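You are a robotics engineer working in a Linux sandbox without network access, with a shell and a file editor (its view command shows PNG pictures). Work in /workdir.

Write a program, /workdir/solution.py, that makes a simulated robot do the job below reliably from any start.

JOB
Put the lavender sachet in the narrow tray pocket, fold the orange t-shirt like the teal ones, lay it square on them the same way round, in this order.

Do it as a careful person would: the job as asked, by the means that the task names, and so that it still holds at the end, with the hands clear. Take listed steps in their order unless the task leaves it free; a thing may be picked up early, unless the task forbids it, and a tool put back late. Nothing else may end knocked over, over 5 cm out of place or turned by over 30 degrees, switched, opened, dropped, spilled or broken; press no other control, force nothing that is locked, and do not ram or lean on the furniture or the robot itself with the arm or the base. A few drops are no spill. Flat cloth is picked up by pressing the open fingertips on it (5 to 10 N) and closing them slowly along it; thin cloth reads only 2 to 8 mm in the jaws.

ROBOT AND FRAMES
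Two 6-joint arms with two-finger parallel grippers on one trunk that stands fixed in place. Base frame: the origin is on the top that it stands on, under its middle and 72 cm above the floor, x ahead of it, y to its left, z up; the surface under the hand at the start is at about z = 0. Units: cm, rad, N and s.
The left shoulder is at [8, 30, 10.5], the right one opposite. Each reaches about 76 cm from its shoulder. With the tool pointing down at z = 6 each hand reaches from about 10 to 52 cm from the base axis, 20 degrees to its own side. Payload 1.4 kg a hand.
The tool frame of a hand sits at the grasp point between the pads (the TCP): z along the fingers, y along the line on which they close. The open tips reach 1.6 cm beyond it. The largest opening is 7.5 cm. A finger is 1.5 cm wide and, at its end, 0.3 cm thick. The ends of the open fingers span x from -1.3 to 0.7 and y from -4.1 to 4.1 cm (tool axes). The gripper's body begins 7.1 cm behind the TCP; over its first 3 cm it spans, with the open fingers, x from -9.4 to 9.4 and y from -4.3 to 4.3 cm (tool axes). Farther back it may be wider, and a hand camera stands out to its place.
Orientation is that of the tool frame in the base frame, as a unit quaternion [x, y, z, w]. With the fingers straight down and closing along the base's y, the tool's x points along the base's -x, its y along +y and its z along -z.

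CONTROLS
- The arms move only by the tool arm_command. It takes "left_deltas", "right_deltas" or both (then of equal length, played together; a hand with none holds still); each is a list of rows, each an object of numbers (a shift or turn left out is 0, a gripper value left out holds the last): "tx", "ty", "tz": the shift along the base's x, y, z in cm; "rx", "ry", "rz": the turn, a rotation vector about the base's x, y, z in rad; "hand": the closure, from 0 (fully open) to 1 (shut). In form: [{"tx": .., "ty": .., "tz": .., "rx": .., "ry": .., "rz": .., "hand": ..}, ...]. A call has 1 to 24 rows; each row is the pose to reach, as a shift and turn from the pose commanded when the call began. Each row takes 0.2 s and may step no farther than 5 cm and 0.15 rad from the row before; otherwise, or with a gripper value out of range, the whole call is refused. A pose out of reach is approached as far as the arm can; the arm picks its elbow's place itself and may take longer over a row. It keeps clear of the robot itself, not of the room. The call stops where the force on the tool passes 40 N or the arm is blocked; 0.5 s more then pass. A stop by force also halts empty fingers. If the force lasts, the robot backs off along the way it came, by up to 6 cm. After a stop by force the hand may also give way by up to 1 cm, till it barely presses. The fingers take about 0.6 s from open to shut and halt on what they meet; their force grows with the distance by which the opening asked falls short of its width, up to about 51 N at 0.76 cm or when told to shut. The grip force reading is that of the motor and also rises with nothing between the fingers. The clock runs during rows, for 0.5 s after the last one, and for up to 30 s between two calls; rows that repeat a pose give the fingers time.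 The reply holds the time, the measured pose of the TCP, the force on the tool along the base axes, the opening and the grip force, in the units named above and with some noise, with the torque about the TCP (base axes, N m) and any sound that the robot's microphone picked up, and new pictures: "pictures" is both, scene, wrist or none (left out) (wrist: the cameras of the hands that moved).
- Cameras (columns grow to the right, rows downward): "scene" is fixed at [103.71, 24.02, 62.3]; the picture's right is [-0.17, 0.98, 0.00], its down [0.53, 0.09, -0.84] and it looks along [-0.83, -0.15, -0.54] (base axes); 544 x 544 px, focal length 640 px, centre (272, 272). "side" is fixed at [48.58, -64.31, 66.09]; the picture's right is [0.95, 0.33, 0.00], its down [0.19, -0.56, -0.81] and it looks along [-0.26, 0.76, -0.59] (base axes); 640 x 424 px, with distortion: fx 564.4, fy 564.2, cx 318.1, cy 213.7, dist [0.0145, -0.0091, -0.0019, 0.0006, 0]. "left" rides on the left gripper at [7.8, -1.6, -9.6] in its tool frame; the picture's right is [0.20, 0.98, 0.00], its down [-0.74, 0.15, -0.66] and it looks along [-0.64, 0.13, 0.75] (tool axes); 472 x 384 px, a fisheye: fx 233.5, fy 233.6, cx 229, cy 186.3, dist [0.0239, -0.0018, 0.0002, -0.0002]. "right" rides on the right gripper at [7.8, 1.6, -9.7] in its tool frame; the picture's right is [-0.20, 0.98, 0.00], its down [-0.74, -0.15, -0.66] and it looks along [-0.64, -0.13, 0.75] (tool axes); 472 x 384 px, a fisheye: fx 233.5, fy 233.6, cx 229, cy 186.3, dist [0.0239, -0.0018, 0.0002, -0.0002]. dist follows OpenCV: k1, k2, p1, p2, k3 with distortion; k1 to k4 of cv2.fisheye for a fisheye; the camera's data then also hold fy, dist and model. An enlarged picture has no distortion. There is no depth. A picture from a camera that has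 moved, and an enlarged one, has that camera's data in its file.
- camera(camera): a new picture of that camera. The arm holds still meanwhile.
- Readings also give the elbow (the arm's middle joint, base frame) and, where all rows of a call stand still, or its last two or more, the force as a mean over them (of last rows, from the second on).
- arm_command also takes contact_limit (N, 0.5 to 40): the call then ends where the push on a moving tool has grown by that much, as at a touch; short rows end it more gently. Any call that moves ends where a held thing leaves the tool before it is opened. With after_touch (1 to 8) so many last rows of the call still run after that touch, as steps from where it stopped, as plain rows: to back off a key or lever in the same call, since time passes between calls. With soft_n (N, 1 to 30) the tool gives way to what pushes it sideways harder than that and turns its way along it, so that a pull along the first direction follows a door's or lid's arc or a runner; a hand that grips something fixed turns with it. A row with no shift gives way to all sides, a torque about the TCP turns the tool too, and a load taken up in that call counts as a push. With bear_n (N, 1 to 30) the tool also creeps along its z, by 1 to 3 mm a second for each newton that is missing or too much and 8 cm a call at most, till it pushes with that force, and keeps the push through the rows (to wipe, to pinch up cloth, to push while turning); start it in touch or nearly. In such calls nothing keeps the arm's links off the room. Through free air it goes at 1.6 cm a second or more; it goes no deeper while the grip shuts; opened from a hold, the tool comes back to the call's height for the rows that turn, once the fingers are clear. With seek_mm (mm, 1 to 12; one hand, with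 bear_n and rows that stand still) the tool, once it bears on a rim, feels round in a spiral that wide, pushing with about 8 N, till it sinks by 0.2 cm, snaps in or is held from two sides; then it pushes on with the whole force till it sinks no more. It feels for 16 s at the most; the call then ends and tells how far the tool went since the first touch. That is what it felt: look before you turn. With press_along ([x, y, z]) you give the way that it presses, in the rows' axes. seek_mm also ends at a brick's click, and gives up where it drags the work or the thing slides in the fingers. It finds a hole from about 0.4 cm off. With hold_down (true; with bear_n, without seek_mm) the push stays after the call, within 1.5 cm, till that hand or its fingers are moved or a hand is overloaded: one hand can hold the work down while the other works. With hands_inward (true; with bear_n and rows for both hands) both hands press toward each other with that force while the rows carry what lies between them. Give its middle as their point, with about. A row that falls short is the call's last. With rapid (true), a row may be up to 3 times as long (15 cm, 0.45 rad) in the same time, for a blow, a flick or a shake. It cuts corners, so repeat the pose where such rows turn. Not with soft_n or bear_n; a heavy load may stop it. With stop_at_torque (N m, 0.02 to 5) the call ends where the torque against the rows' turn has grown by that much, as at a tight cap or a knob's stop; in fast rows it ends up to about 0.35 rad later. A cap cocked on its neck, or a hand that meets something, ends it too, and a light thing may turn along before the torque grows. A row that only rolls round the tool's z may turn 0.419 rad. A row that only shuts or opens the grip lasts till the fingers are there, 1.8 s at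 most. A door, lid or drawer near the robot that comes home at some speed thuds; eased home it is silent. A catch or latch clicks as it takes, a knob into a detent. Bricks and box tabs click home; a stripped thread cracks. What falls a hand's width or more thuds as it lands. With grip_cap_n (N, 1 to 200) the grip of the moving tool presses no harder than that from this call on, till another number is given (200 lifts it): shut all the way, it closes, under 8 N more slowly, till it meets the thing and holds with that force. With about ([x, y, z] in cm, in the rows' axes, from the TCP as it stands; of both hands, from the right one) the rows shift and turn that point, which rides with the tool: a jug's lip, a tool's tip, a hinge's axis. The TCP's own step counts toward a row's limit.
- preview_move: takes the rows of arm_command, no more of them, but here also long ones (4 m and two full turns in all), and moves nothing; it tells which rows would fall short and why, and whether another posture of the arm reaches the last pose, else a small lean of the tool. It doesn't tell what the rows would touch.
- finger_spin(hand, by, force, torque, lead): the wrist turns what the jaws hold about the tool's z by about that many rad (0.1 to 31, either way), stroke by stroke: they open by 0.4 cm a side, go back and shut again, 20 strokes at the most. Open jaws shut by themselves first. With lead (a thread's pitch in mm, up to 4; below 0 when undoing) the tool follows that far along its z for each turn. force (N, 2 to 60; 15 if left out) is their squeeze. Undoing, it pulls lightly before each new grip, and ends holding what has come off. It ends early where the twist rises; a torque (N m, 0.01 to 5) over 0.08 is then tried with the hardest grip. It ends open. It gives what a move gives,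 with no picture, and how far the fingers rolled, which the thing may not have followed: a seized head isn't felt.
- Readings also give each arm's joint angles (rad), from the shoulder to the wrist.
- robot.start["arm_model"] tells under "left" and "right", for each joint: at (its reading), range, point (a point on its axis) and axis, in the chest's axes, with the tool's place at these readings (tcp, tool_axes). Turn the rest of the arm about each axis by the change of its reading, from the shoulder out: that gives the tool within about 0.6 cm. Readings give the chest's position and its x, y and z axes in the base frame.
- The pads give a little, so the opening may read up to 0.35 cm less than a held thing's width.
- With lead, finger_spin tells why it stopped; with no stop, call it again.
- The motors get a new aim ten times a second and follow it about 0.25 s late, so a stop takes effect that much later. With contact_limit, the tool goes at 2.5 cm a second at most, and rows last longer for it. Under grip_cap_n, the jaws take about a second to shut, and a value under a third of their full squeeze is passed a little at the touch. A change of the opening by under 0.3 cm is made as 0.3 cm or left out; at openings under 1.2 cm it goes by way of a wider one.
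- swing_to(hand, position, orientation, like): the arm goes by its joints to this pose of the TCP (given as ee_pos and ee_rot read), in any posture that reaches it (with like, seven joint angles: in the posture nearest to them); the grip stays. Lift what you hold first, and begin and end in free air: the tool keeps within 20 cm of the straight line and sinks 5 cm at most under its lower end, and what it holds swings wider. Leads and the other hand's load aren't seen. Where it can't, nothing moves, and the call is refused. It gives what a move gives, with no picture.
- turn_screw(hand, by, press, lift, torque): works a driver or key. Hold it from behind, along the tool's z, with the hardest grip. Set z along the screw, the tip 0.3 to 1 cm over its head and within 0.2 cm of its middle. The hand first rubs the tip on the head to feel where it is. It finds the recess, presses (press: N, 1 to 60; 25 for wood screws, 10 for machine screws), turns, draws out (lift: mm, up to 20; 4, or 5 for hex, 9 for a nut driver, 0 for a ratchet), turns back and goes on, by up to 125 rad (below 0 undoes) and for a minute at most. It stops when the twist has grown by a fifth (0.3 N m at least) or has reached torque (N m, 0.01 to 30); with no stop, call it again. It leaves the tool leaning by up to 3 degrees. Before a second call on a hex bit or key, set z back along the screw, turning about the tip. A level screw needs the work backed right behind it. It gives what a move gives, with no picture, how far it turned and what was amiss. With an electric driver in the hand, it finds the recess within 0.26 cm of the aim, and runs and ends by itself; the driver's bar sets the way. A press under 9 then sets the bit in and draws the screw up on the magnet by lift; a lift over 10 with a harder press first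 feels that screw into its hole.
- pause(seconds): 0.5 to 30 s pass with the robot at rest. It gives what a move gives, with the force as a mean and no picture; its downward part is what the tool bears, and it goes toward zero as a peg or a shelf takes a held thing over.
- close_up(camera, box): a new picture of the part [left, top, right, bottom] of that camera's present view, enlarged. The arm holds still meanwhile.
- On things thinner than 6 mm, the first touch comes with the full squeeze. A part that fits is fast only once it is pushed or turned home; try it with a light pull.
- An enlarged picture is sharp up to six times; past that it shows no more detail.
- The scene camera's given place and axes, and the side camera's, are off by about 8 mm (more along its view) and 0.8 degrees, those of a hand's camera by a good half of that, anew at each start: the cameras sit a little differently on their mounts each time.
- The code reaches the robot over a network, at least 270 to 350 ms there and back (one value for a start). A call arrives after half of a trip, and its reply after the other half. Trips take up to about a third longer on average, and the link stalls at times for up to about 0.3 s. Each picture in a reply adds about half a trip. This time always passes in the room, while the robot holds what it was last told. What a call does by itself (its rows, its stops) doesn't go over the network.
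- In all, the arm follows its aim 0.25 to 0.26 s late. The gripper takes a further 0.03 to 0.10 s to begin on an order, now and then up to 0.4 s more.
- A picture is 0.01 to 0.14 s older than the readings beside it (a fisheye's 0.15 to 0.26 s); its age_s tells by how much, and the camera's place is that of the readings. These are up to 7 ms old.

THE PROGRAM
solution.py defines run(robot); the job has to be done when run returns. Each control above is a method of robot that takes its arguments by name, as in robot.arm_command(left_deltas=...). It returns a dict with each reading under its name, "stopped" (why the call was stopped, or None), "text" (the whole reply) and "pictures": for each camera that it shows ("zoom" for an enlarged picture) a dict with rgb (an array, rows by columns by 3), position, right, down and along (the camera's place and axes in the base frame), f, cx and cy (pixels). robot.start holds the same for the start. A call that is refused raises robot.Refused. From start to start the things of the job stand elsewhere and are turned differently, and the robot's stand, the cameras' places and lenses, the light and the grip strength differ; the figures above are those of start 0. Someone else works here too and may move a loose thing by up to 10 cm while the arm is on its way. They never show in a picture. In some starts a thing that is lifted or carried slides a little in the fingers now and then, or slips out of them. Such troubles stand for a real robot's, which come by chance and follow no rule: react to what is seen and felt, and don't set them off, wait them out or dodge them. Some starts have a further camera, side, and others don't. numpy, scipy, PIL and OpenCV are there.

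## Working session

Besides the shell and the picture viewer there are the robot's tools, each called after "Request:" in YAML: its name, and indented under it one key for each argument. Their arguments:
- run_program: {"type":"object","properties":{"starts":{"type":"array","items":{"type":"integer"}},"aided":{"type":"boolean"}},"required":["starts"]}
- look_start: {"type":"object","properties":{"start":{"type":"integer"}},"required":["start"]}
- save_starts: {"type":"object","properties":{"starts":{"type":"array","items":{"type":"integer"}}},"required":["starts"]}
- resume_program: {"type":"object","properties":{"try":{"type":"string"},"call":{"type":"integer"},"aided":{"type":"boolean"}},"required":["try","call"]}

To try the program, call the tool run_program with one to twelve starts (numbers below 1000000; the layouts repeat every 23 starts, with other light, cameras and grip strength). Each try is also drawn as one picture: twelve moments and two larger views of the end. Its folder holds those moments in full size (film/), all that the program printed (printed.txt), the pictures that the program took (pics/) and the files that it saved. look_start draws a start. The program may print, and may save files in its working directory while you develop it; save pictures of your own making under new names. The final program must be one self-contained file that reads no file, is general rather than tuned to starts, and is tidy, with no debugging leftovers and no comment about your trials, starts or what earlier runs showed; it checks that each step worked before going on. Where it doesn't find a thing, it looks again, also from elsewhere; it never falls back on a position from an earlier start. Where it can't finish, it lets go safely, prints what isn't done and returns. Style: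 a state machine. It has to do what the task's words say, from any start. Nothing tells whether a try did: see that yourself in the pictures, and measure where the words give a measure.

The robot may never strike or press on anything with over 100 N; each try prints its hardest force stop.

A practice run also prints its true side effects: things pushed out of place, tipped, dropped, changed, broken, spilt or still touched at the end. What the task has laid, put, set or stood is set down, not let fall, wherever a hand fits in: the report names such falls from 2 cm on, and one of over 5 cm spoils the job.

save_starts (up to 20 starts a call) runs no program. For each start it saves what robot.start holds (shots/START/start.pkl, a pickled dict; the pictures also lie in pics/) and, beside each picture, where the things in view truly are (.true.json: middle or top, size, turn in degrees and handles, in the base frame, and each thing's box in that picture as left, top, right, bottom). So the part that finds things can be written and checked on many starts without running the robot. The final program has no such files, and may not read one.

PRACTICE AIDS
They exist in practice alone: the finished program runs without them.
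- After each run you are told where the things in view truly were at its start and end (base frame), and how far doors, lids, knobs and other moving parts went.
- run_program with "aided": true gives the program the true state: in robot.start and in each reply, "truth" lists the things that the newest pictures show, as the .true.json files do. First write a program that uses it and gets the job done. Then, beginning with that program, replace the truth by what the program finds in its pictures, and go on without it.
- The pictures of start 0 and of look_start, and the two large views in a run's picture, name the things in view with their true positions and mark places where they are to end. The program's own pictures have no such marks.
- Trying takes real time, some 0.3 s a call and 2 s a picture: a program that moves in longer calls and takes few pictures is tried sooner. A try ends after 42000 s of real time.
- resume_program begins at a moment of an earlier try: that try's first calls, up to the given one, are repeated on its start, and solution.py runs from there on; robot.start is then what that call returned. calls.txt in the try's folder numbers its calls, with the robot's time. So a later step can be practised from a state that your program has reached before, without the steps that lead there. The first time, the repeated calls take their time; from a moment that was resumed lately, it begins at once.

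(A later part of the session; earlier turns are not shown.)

View /tmp/a.png

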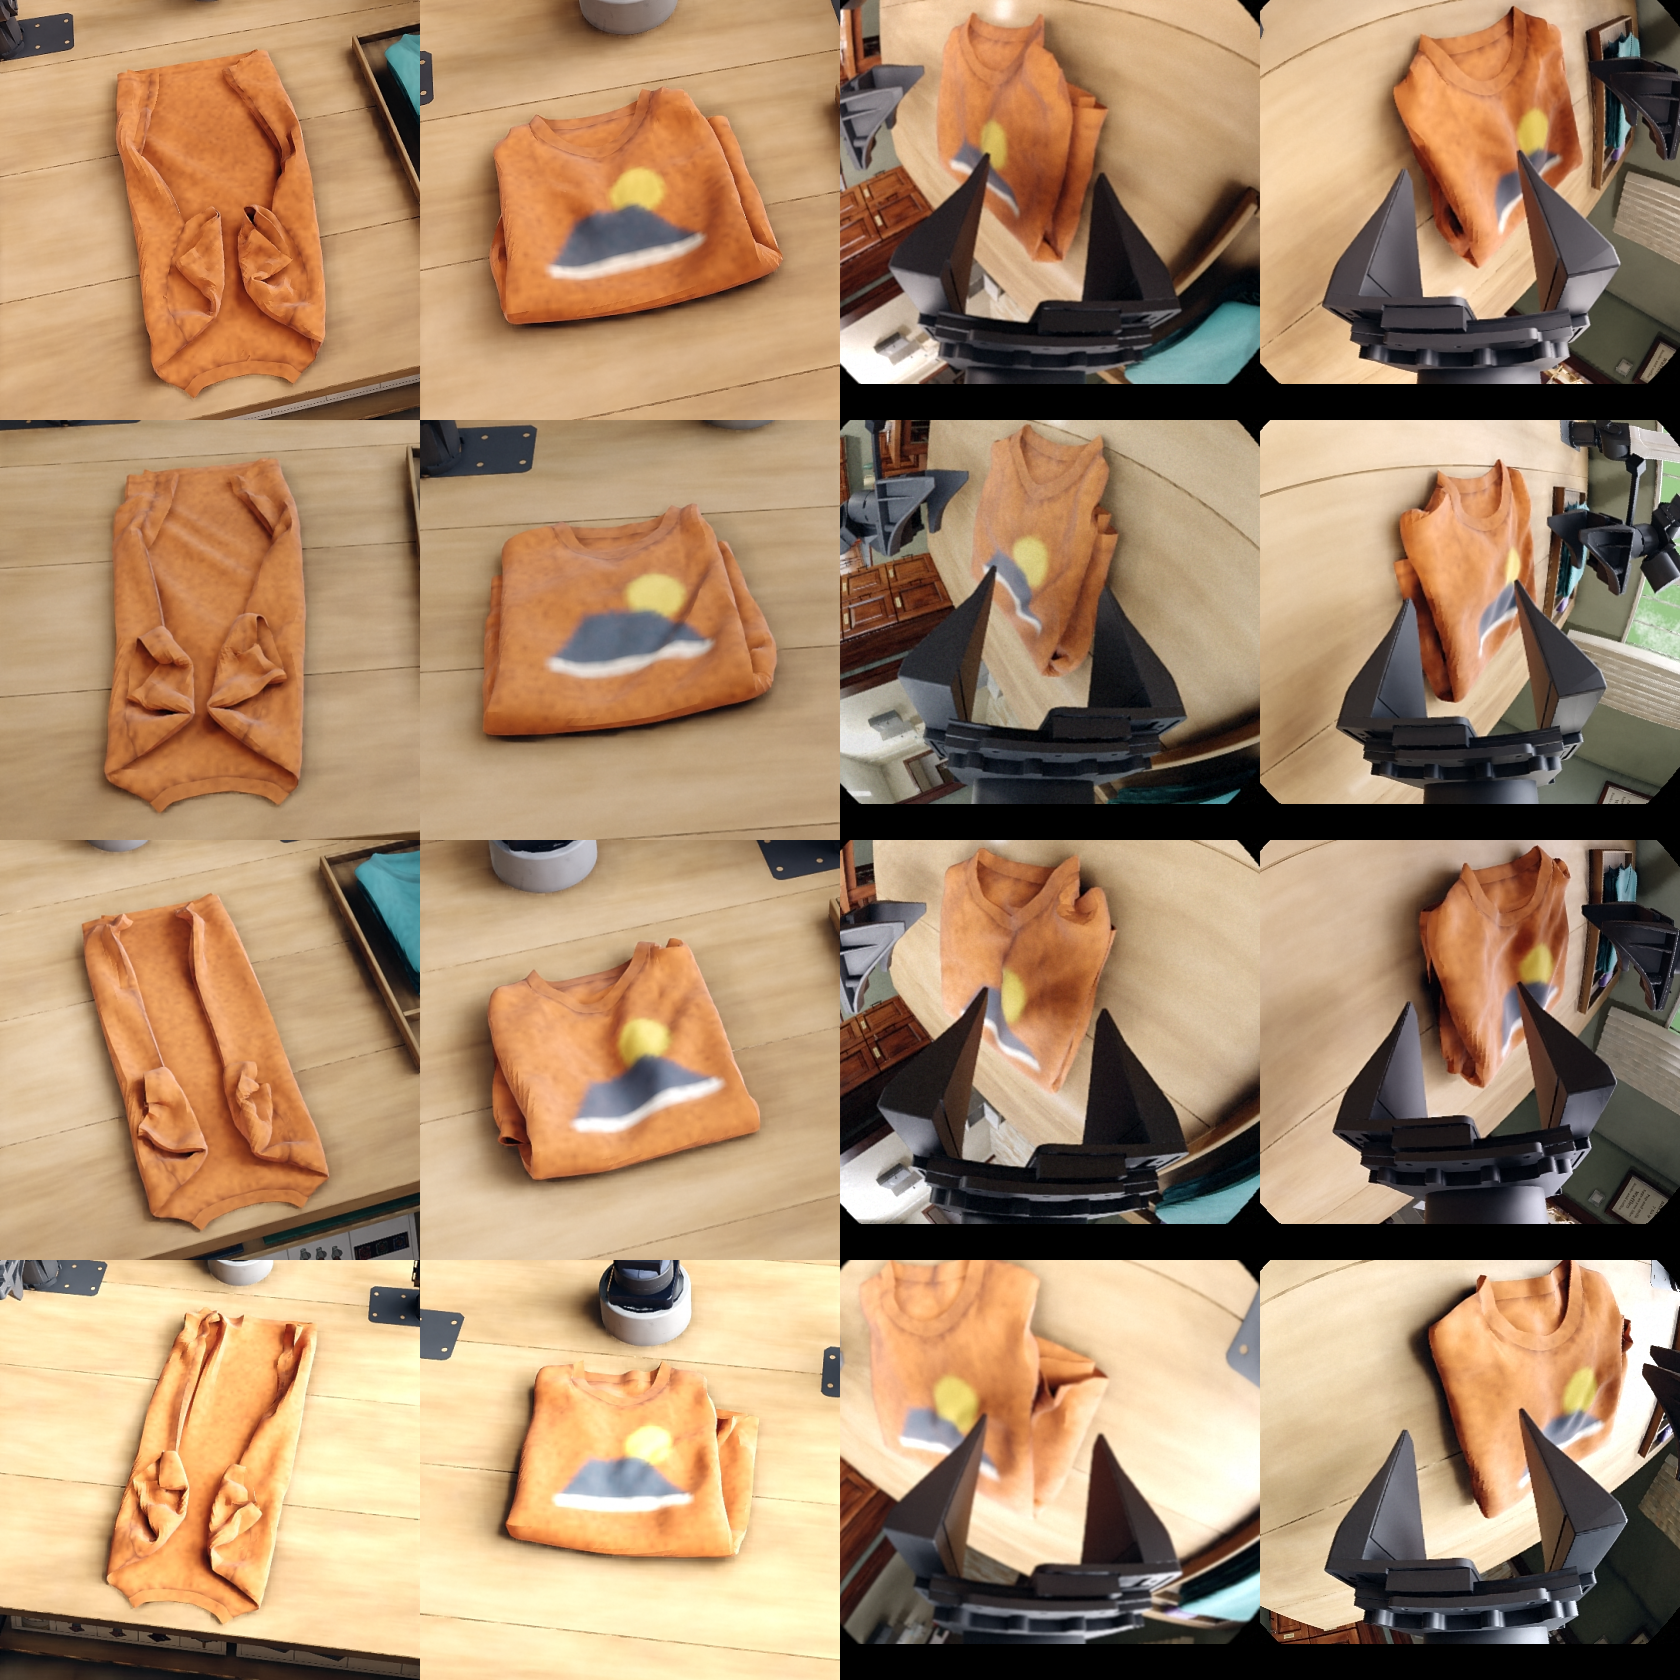

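```bash
cd /workdir && wc -l src/*.py dev/*.py && cat src/d_job.py
```

```text
   249 src/a_kin.py
   104 src/b_arms.py
   260 src/c_see.py
   472 src/d_job.py
    80 dev/arms.py
    18 dev/cam.py
    20 dev/camerr.py
   123 dev/e008.py
    41 dev/e009.py
   164 dev/e010.py
   152 dev/e012.py
    30 dev/feas.py
    19 dev/fitcol.py
    45 dev/fitcol2.py
   135 dev/kin.py
   148 dev/lib0.py
   129 dev/lib1.py
    24 dev/mock0.py
    39 dev/mock1.py
    81 dev/mock2.py
    46 dev/probe2.py
    85 dev/see.py
    17 dev/topview.py
   108 dev/trace.py
     7 dev/v014.py
    29 dev/vt.py
    44 dev/vt2.py
  2669 total


# ---------------------------------------------------------------- handling cloth

PILE, TRAY = (22.9, 18.9, 4.8), (33.6, 24.0, 2.4)
SHIRT_LENGTH, CREASE = 42.0, 9.2
HOVER, THINNEST_HOLD = 4.8, 0.08
AHEAD = np.array([1.0, 0.0])


class Grip:
    """A corner or edge of the shirt and the way to take it: the inner finger lands `bite` from it, along `inward`."""

    def __init__(self, point, outward, inward, corner=False, offset=0.0, bite=3.3, opening=4.0, **attitude):
        self.point, self.outward, self.inward = point, unit(outward), unit(inward)
        self.corner, self.offset, self.bite, self.opening = corner, offset, bite, opening
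        self.attitudes = attitudes(self.inward, **attitude)

    def inside(self, depth):
        return self.point + self.offset + depth * self.inward

    def middle(self):
        return self.inside(self.bite - self.opening / 2)

    def find(self, outline):
        if self.corner:
            return outline.corner(self.outward, self.point, 5.0)
        return outline.edge(self.point, self.outward)


class Handling:
    """Looking at the shirt, taking hold of it and letting it go."""

    def __init__(self, robot):
        self.arms = Arms(robot)
        self.eyes = Eyes(self.arms)
        self.lane, self.table = 0.0, None

    def outline(self, *views):
        outline = Outline()
        for view in views:
            outline.add(view, self.table)
        return outline

    def parked(self, hand):
        p = [26, self.lane + SIDE[hand] * 26, 19]
        return To(p, tool(0.3 * azimuth(hand, p)))

    def park(self):
        """Takes the hands out of the scene camera's view, and a picture with it."""
        step = {hand: self.parked(hand) for hand in HANDS}
        if 'scene' not in self.arms.reading['pictures'] or any(norm(step[hand].p - self.arms.aim[hand][0]) > 0.1 for hand in HANDS):
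            self.arms.move(step, look='scene')

    def overview(self, z=0.3):
        self.park()
        outline = self.outline(self.eyes.scene(z))
        if area(outline.cloth) < 100:
            raise Trouble('the shirt is not in sight')
        return outline

    def abreast(self, x, span, z, R=None, rows=1):
        """A step that holds the hands side by side over the lane."""
        places = {hand: [x, self.lane + SIDE[hand] * span / 2, z] for hand in HANDS}
        return {hand: To(p, R[hand] if R else tool(azimuth(hand, p)), rows=rows) for hand, p in places.items()}

    def shifted(self, hands, level, up, jaws=None, rows=1):
        """A step that shifts hands from where they are now; `level` gives each hand's shift along the table."""
        return {hand: To(self.arms.aim[hand][0] + at(level(hand), up), None, jaws, rows) for hand in hands}

    def look_closely(self, hand, grip, z=0.2):
        """Moves a grip to where the hand's camera sees it."""
        found = grip.find(self.outline(self.eyes.hand(hand, z)))
        if found is not None and norm(found - grip.point) < 4.0:
            if grip.corner:
                self.eyes.calibrate((at(grip.point, z), at(found, z)))
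            grip.point = found

    def pinch_attitudes(self, grips):
        return self.arms.choose({hand: ([at(grip.middle(), z) for z in (-0.5, HOVER)], *grip.attitudes) for hand, grip in grips.items()})

    def can_pinch(self, grips):
        try:
            return bool(self.pinch_attitudes(grips))
        except Trouble:
            return False

    def pinch(self, grips):
        """Takes the grips, a dict by hand, pressing the open fingertips on the cloth and closing them along it."""
        arms, R = self.arms, self.pinch_attitudes(grips)
        for hand, grip in grips.items():
            grip.inward = unit(R[hand][:2, 1] * np.sign(R[hand][:2, 1] @ grip.inward))
        empty = grips

        def step(z, opening=1.0, rows=1):
            return {hand: To(at(grip.middle(), z), R[hand], opening * grip.opening, rows) for hand, grip in empty.items()}

        for attempt in range(3):
            if attempt:
                arms.move(step(0.8, rows=4), step(HOVER), look='wrist')
            else:
                arms.move(step(HOVER + 3), step(HOVER), look='wrist')
            for hand, grip in empty.items():
                self.look_closely(hand, grip)
            self.shut(step(2.2, rows=2), step(-0.7, rows=3), step(-0.8), step(-1.1 - 0.3 * attempt, 0, 5), step(-0.9, 0, 2))
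            empty = {hand: grip for hand, grip in grips.items() if arms.width(hand) < THINNEST_HOLD}
            if not empty:
                return
        raise Trouble('the fingers keep closing on nothing')

    def shut(self, *steps):
        """Plays steps that end with shut jaws; cloth that escapes a finger on the way doesn't end them."""
        try:
            self.arms.move(*steps)
        except Slipped:
            self.arms.move(steps[-1], steps[-1])

    def scoop(self, grips):
        """Takes a stack of layers by its sides: the lower finger slides under it and the upper one closes on that."""
        arms = self.arms
        R = arms.choose({hand: ([at(grip.inside(depth), z) for depth, z in ((grip.bite, -0.3), (0, HOVER))], *grip.attitudes)
                         for hand, grip in grips.items()})

        def step(depth, z, opening=1.0, rows=1):
            return {hand: To(at(grip.inside(depth(grip)), z) + upper_side(R[hand]) * opening * grip.opening / 2,
                             R[hand], opening * grip.opening, rows) for hand, grip in grips.items()}

        def outside(grip):
            return -1.8

        def under(grip):
            return grip.bite

        arms.move(step(outside, HOVER + 4), step(outside, 3.5), look='wrist')
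        for hand, grip in grips.items():
            self.look_closely(hand, grip, 0.6)
        self.shut(step(outside, 1.5, rows=2), step(outside, -0.6, rows=3), step(under, -0.6, rows=6),
                  step(under, -0.7, 0, 7), step(under, -0.5, 0, 2))
        if min(map(arms.width, grips)) < THINNEST_HOLD:
            raise Trouble('the fingers missed the folded shirt')

    def swing_over(self, landings, count=6, stride=3.0):
        """Carries the hands in arcs to their landings, a dict of hand -> (position, orientation, height of the arc)."""
        steps = [{} for _ in range(count)]
        for hand, (p, R, height) in landings.items():
            start, R_start = at(self.arms.aim[hand][0], 0.2), self.arms.aim[hand][1]
            for step, f in zip(steps, np.arange(1, count + 1) / count):
                level = start + (p - start) * (1 - math.cos(f * math.pi)) / 2
                z = start[2] + f * (p[2] - start[2]) + height * math.sin(f * math.pi)
                step[hand] = To(at(level, z), turn(f * turn_between(R_start, R)) @ R_start)
        self.carry(*steps, stride=stride)

    def carry(self, *steps, **options):
        """Moves with cloth in the hands, and checks that it stayed there."""
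        holding = [hand for hand in HANDS if self.arms.jaws[hand] == 0]
        self.arms.move(*steps, **options)
        if any(self.arms.width(hand) < THINNEST_HOLD for hand in holding):
            raise Slipped('the cloth has left the fingers')

    def let_go(self, wipes):
        """Opens the hands and draws each along its wipe, which rolls out the pinched tuft, then lifts them."""
        def step(share, up, rows):
            return self.shifted(wipes, lambda hand: share * wipes[hand], up, 2.8, rows)

        self.arms.move(step(0.4, 0.1, 3), step(1.0, 0.3, 2), step(1.25, 7.0, 2))


def upper_side(R):
    """The direction from the lower finger to the upper one."""
    return R[:, 1] * np.sign(R[2, 1])


# ---------------------------------------------------------------- the job

class Job(Handling):
    """The state machine. Each state looks, checks what came before, acts, and returns the next state."""

    MOST_VISITS = 7
    TWO_HANDED = True

    def __init__(self, robot):
        super().__init__(robot)
        self.pile = self.shirt = None
        self.table_edge = self.length = 0.0
        self.visits = Counter()
        self.to_do = ['put the sachet in the pocket', 'fold the t-shirt', 'lay it on the pile']

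    def run(self):
        state = self.survey
        while state and self.visits[state] < self.MOST_VISITS:
            self.visits[state] += 1
            try:
                state = state()
            except Trouble as trouble:
                print(f'{state.__name__}: {trouble}')
                state = self.recover(state)
        self.release_all()
        print('Not done: ' + '; '.join(self.to_do) if self.to_do else 'Done.')

    def done(self, task):
        self.to_do = [other for other in self.to_do if task not in other]

    def recover(self, state):
        self.release_all()
        return self.take_first_sleeve if state == self.spread_by_sleeves else state

    def release_all(self):
        """Sets down what the hands hold and takes them out of the way."""
        arms = self.arms
        holding = [hand for hand in HANDS if arms.jaws[hand] == 0]
        try:
            if holding:
                arms.move({hand: To(at(arms.aim[hand][0], 2 + arms.space.height(arms.aim[hand][0][:2]))) for hand in holding})
                self.let_go({hand: np.zeros(2) for hand in holding})
            self.park()
        except Trouble as trouble:
            print(f'letting go: {trouble}')

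    # ---- the pile and the sachet

    def survey(self):
        self.park()
        self.find_pile()
        self.lane = float(np.clip(self.pile.point(-8)[1] - 34, -17, 3))
        return self.stow_sachet

    def find_pile(self):
        """Finds the pile in the scene picture, then exactly with the left hand's camera."""
        seen = self.eyes.scene(3.8).pile()
        if seen is None:
            raise Trouble('the teal pile is not in sight')
        self.set_pile(Frame(seen.point(-1.5), seen.along))
        for _ in range(2):
            self.arms.move({'left': To(at(self.pile.point(-5), 9), tool(angle(seen.along)), WIDE_OPEN)}, look='wrist')
            close = self.eyes.hand('left', 3.8).pile()
            if close is None:
                raise Trouble("the teal pile doesn't show from close by")
            shift = norm(close.origin - self.pile.origin)
            self.set_pile(Frame(close.point(0.4, -0.3), close.along + seen.along))
            if shift < 2.0:
                break

    def set_pile(self, pile):
        """Takes the frame at the pile's far edge; the tray and its pocket lie around it."""
        self.pile = pile
        middle, tray = (Frame(pile.point(ahead - PILE[0] / 2), pile.along) for ahead in (0.0, 3.2))
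        self.pocket = Frame(pile.point(4.95), pile.along)
        self.arms.space.blocks = [(tray, TRAY), (middle, PILE)]
        self.beside_tray = (GRID[..., 0] > 9) & (tray.t(GRID) < -13) & (tray.t(GRID) > -80)

    def find_sachet(self):
        self.park()
        sachet = self.eyes.scene(1.3).sachet()
        for y in self.pile.origin[1] - np.array([0, 18, 36]):
            if sachet is None:
                self.arms.move({'left': To([42, y, 14], tool(azimuth('left', [42, y])), WIDE_OPEN)}, look='wrist')
                sachet = self.eyes.hand('left', 1.3).sachet()
        if sachet is None:
            raise Trouble('the sachet is not in sight')
        return sachet

    @staticmethod
    def sachet_yaw(xy, along):
        """The yaw at which the left hand closes across a sachet lying at xy."""
        return angle(along * np.sign(along @ heading(azimuth('left', xy) - 0.3)))

    def stow_sachet(self):
        arms, seen = self.arms, self.find_sachet()
        yaw = self.sachet_yaw(seen.origin, seen.along)
        hover = 4.2 + arms.space.height(seen.origin)
        arms.move({'left': To(at(seen.origin, 9), tool(yaw), WIDE_OPEN)}, {'left': To(at(seen.origin, hover))}, look='wrist')
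        sachet = self.eyes.hand('left', 1.4).sachet()
        if sachet is None or norm(sachet.origin - seen.origin) > 3.8 or abs(sachet.along @ seen.across) > 0.4:
            raise Trouble('the sachet is no longer where it was seen')
        self.eyes.calibrate((at(seen.origin, 1.3), at(sachet.origin, 1.3)))
        arms.move({'left': To(at(sachet.origin, hover - 0.5), rows=2)}, {'left': To(at(sachet.origin, 0.7), rows=4)})
        arms.move({'left': To(jaws=0)}, grip_cap_n=12)
        if not 3.0 < arms.width('left') < 4.7:
            arms.move({'left': To(jaws=WIDE_OPEN, rows=3)}, {'left': To(at(sachet.origin, 9))})
            raise Trouble('the fingers missed the sachet')
        place, gate = self.pocket.origin, self.pocket.point(1.5, -11)
        final_yaw = self.sachet_yaw(place, self.pocket.across)
        arms.move({'left': To(at(sachet.origin, 4.4), rows=2)}, {'left': To(at(gate, 4.4), tool((yaw + final_yaw) / 2))},
                  {'left': To(at(place, 4.4), tool(final_yaw))}, {'left': To(rows=2)},
                  {'left': To(at(place, 1.3), rows=5)}, {'left': To()}, stride=3.0)
        arms.move({'left': To(jaws=4.9, rows=3)}, {'left': To(at(place, 6.5), rows=4)}, {'left': To(jaws=WIDE_OPEN, rows=2)},
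                  grip_cap_n=200, look='wrist')
        return self.check_sachet

    def check_sachet(self):
        sachet = self.eyes.hand('left', 1.7).sachet()
        if sachet is None or not self.pocket.covers(sachet.origin, (3.4, 16)) or abs(sachet.along @ self.pocket.along) > 0.45:
            return self.stow_sachet
        self.done('sachet')
        self.park()
        self.table_edge = self.eyes.scene(0.0).table_edge(self.lane) + 0.4
        self.table = self.beside_tray & (GRID[..., 0] < self.table_edge - 1.2)
        return self.take_first_sleeve

    # ---- spreading the shirt

    def take_first_sleeve(self):
        """Lifts the sleeve that sticks out of the heap toward the tray, which draws the other one out."""
        outline, outward = self.overview(), heading(1.9)
        corner = outline.corner(outward, outline.middle(), 25)
        if corner is None:
            raise Trouble('no sleeve shows')
        middle = self.outline(self.eyes.scene(4.0)).middle()
        self.pinch({'left': Grip(corner, outward, unit(middle - corner) - outward, corner=True, bite=3.5, turned=[-1])})
        self.carry(self.shifted(['left'], lambda hand: np.zeros(2), 5.4, rows=2), {'left': To([32, self.lane + 10, 16.5], tool(-0.6))},
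                   {'left': To([33, self.lane + 15, 28.5], tool(-0.5))}, look='scene')
        return self.spread_by_sleeves

    def spread_by_sleeves(self):
        """Hangs the shirt between its sleeves and lays it down, the hem toward the robot."""
        outward = heading(-2.2)
        corner = self.outline(self.eyes.scene(0.3)).corner(outward, np.array([26, self.lane - 7]), 11)
        if corner is None:
            raise Trouble("the second sleeve doesn't show")
        self.pinch({'right': Grip(corner, outward, heading(0.8), corner=True, bite=3.4, turned=[1])})
        far = min(55, self.table_edge - 3.5)
        self.carry(self.shifted(['right'], lambda hand: np.zeros(2), 5.4, rows=2),
                   self.abreast(28, 34, 30.5), self.abreast(24, 41, 38.5, rows=4))
        self.carry(self.abreast(30, 41, 27.5), self.abreast(far - 12, 41, 12.5), self.abreast(far, 41, 2.0))
        self.let_go({hand: np.zeros(2) for hand in HANDS})
        return self.spread_by_hem

    @staticmethod
    def near_corners(outline):
        """The two corners of the shirt that are nearest the robot, and the frame between them."""
        frame = Frame(outline.middle(), AHEAD)
        for _ in range(2):
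            corners = {hand: outline.corner(unit(SIDE[hand] * frame.across - 1.2 * frame.along), frame.origin, 40) for hand in HANDS}
            if any(corner is None for corner in corners.values()) or norm(corners['left'] - corners['right']) < 9:
                raise Trouble("the hem's corners don't show")
            frame = Frame((corners['left'] + corners['right']) / 2, left_of(corners['right'] - corners['left']))
        return corners, frame

    def measure(self, outline):
        """Sets the shirt's frame, from the middle of its hem to its collar, and its length."""
        corners, frame = self.near_corners(outline)
        points = GRID[largest(outline.cloth)]
        points = points[abs(frame.t(points)) < 13]
        collar = points[frame.s(points) > frame.s(points).max() - 3.5].mean(0)
        self.shirt = Frame(frame.origin, collar - frame.origin)
        self.length = np.percentile(self.shirt.s(points), 99.8)
        return corners

    def spread_by_hem(self):
        """Hangs the shirt by the corners of its hem and draws it out on the table, the collar away from the robot."""
        corners, hem = self.near_corners(self.overview())
        self.pinch({hand: Grip(corners[hand], SIDE[hand] * hem.across - hem.along, 0.5 * hem.along - SIDE[hand] * hem.across,
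                               corner=True, offset=0.7 * hem.along, turned=[SIDE[hand]]) for hand in HANDS})
        near, span = min(22, self.table_edge - SHIRT_LENGTH), 26.5
        ends = self.abreast(near, span, 1.4)
        R = self.arms.choose({hand: ([np.array(ends[hand].p)], *attitudes(0.2 * AHEAD - [0, SIDE[hand]], turned=[SIDE[hand]], firm=0.3))
                              for hand in HANDS})
        self.carry(self.shifted(HANDS, lambda hand: 2 * hem.along, 6.4, rows=2), self.abreast(near + 24, span, 28.5),
                   self.abreast(near + 41, span, 46), self.abreast(near + 43, span, 45, rows=3),
                   self.abreast(near + 36.5, span, 37.5), self.abreast(near + 18, span, 17.5),
                   self.abreast(near + 6, span, 5.5, R), self.abreast(near, span, 1.4, R, rows=3))
        self.let_go({hand: np.zeros(2) for hand in HANDS})
        return self.check_flat

    def check_flat(self):
        outline = self.overview()
        corners = self.measure(outline)
        flat = self.length > SHIRT_LENGTH - 3 and norm(corners['left'] - corners['right']) > 26.5
        return self.fold_sides if flat or self.visits[self.spread_by_hem] >= 3 else self.spread_by_hem

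    # ---- folding

    def overhang(self, outline, hand, stations):
        """How far the shirt reaches beyond the crease on a hand's side, at most, at these distances from the hem."""
        outward = SIDE[hand] * self.shirt.across
        edges = [outline.edge(self.shirt.point(s) + 15 * outward, outward, reach=11) for s in stations]
        return max((SIDE[hand] * self.shirt.t(edge) - CREASE for edge in edges if edge is not None), default=None)

    def fold_sides(self):
        """Folds in a side that isn't folded yet: its own hand takes the sleeve, the other one the hem's corner."""
        outline, shirt = self.overview(0.5), self.shirt
        for hand in HANDS:
            sleeve, hem = (self.overhang(outline, hand, stations) for stations in ((27, 30, 33), (3, 6)))
            outward, ways = SIDE[hand] * shirt.across, []
            if hem is not None and hem > 3.0:
                ways.append({hand: Grip(shirt.point(3.5) + (CREASE + hem) * outward, outward, -outward, bite=2.5, opening=3.2)})
            if sleeve is None or sleeve > 3.0:
                by_sleeve = Grip(shirt.point(30) + (CREASE + (sleeve or 9.5)) * outward, outward, -outward, bite=2.8, opening=3.6)
                if ways and self.TWO_HANDED:
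                    by_corner = Grip(self.near_corners(outline)[0][hand], outward - shirt.along, shirt.along - 0.7 * outward,
                                     corner=True, offset=-0.3 * outward, bite=2.9, opening=3.6, turned=[SIDE[hand]])
                    ways.insert(0, {hand: by_sleeve, OTHER[hand]: by_corner})
                ways.append({hand: by_sleeve})
            if ways:
                self.fold_side(hand, next(filter(self.can_pinch, ways), ways[-1]))
                return self.fold_sides
        return self.fold_in_half

    def fold_side(self, side, grips):
        outward, landings = SIDE[side] * self.shirt.across, {}
        self.pinch(grips)
        for hand, grip in grips.items():
            held = grip.inside(grip.bite)
            landing = held - 2 * ((held - self.shirt.origin) @ outward - CREASE) * outward
            height = max(3.2, 0.36 * norm(landing - grip.middle()))
            landings[hand] = at(landing, 1.7 if self.shirt.s(held) > 15 else 1.3), lean(self.arms.aim[hand][1], outward, 0.45), height
        self.swing_over(landings)
        self.let_go({hand: -2.5 * outward for hand in grips})

    def fold_in_half(self):
        """Takes both shoulders with the flaps under them and lays the collar on the hem."""
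        self.measure(self.overview(0.5))
        shirt = self.shirt
        grips = {hand: Grip(shirt.point(self.length - 2.3, SIDE[hand] * 7.4), shirt.along, -shirt.along - 0.42 * SIDE[hand] * shirt.across,
                            offset=0.8 * SIDE[hand] * shirt.across, bite=4.0, opening=4.8, tilt=0.5, turned=[SIDE[hand]]) for hand in HANDS}
        self.pinch(grips)
        self.swing_over({hand: (at(shirt.point(3.3, shirt.t(grip.middle())), 3.0), self.arms.aim[hand][1], 10.5)
                         for hand, grip in grips.items()}, count=8, stride=3.5)
        self.let_go({hand: -2.5 * shirt.along for hand in HANDS})
        return self.stack

    # ---- onto the pile

    DIP, SLIDE = 0.75, 2.8

    def stack(self):
        """Lifts the folded shirt by the sides of its open end and lays it on the pile, the fold first."""
        arms, shirt = self.arms, self.shirt
        outline = self.overview(1.7)
        points = GRID[largest(outline.cloth)]
        near, far = np.percentile(shirt.s(points[abs(shirt.t(points)) < 7]), [0.5, 99])
        if far - near > 28:
            return self.fold_in_half
        self.done('fold')
        held = max(near + 5.5, 3.5)
        edges = {hand: outline.edge(shirt.point(held, SIDE[hand] * CREASE), SIDE[hand] * shirt.across) for hand in HANDS}
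        if any(edge is None for edge in edges.values()):
            raise Trouble("the folded shirt's sides don't show")
        grips = {hand: Grip(edges[hand], SIDE[hand] * shirt.across, -SIDE[hand] * shirt.across, bite=self.SLIDE, opening=6.5,
                            dip=self.DIP, firm=2.0) for hand in HANDS}
        self.scoop(grips)
        start = Frame((grips['left'].point + grips['right'].point) / 2, shirt.along)
        end = Frame(self.pile.point(held - (near + far + PILE[0]) / 2), self.pile.along)
        half_span = norm(grips['left'].point - grips['right'].point) / 2 - 0.7 * self.SLIDE
        hang, top = far - held, PILE[2]
        R_start = {hand: arms.aim[hand][1] for hand in HANDS}
        R_end = {hand: turn([0, 0, angle(end.along) - angle(start.along)]) @ R for hand, R in R_start.items()}

        def step(frame, s, z, rows=1):
            R = R_start if frame is start else R_end
            return {hand: To(at(frame.point(s, SIDE[hand] * half_span), z), R[hand], rows=rows) for hand in HANDS}

        self.carry(step(start, 0.7, 4, 3), step(start, 0.45 * hang, 0.85 * hang), step(start, 0.85 * hang, top + hang + 3),
                   step(end, hang - 0.3, top + hang + 3), step(end, hang - 0.3, top + hang + 1.5, 3), stride=3.2, look='scene')
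        self.carry(step(end, hang - 0.5, top + hang - 0.5), step(end, hang - 6.5, top + hang - 5.5), step(end, 3.5, top + 5),
                   step(end, 0, top + 0.8), step(end, 0, top + 0.6, 2), stride=2.2)

        def withdrawn(out, up, rows):
            return {hand: To(arms.aim[hand][0] + at(SIDE[hand] * out * end.across, up) + 1.75 * upper_side(arms.aim[hand][1]), None, 3.5, rows)
                    for hand in HANDS}

        arms.move(withdrawn(0, 0, 4), withdrawn(self.SLIDE + 2, 0.3, 5), withdrawn(self.SLIDE + 3, 8, 2))
        return self.check_stack

    def check_stack(self):
        self.park()
        self.done('pile')
        return None


def run(robot):
    Job(robot).run()
```

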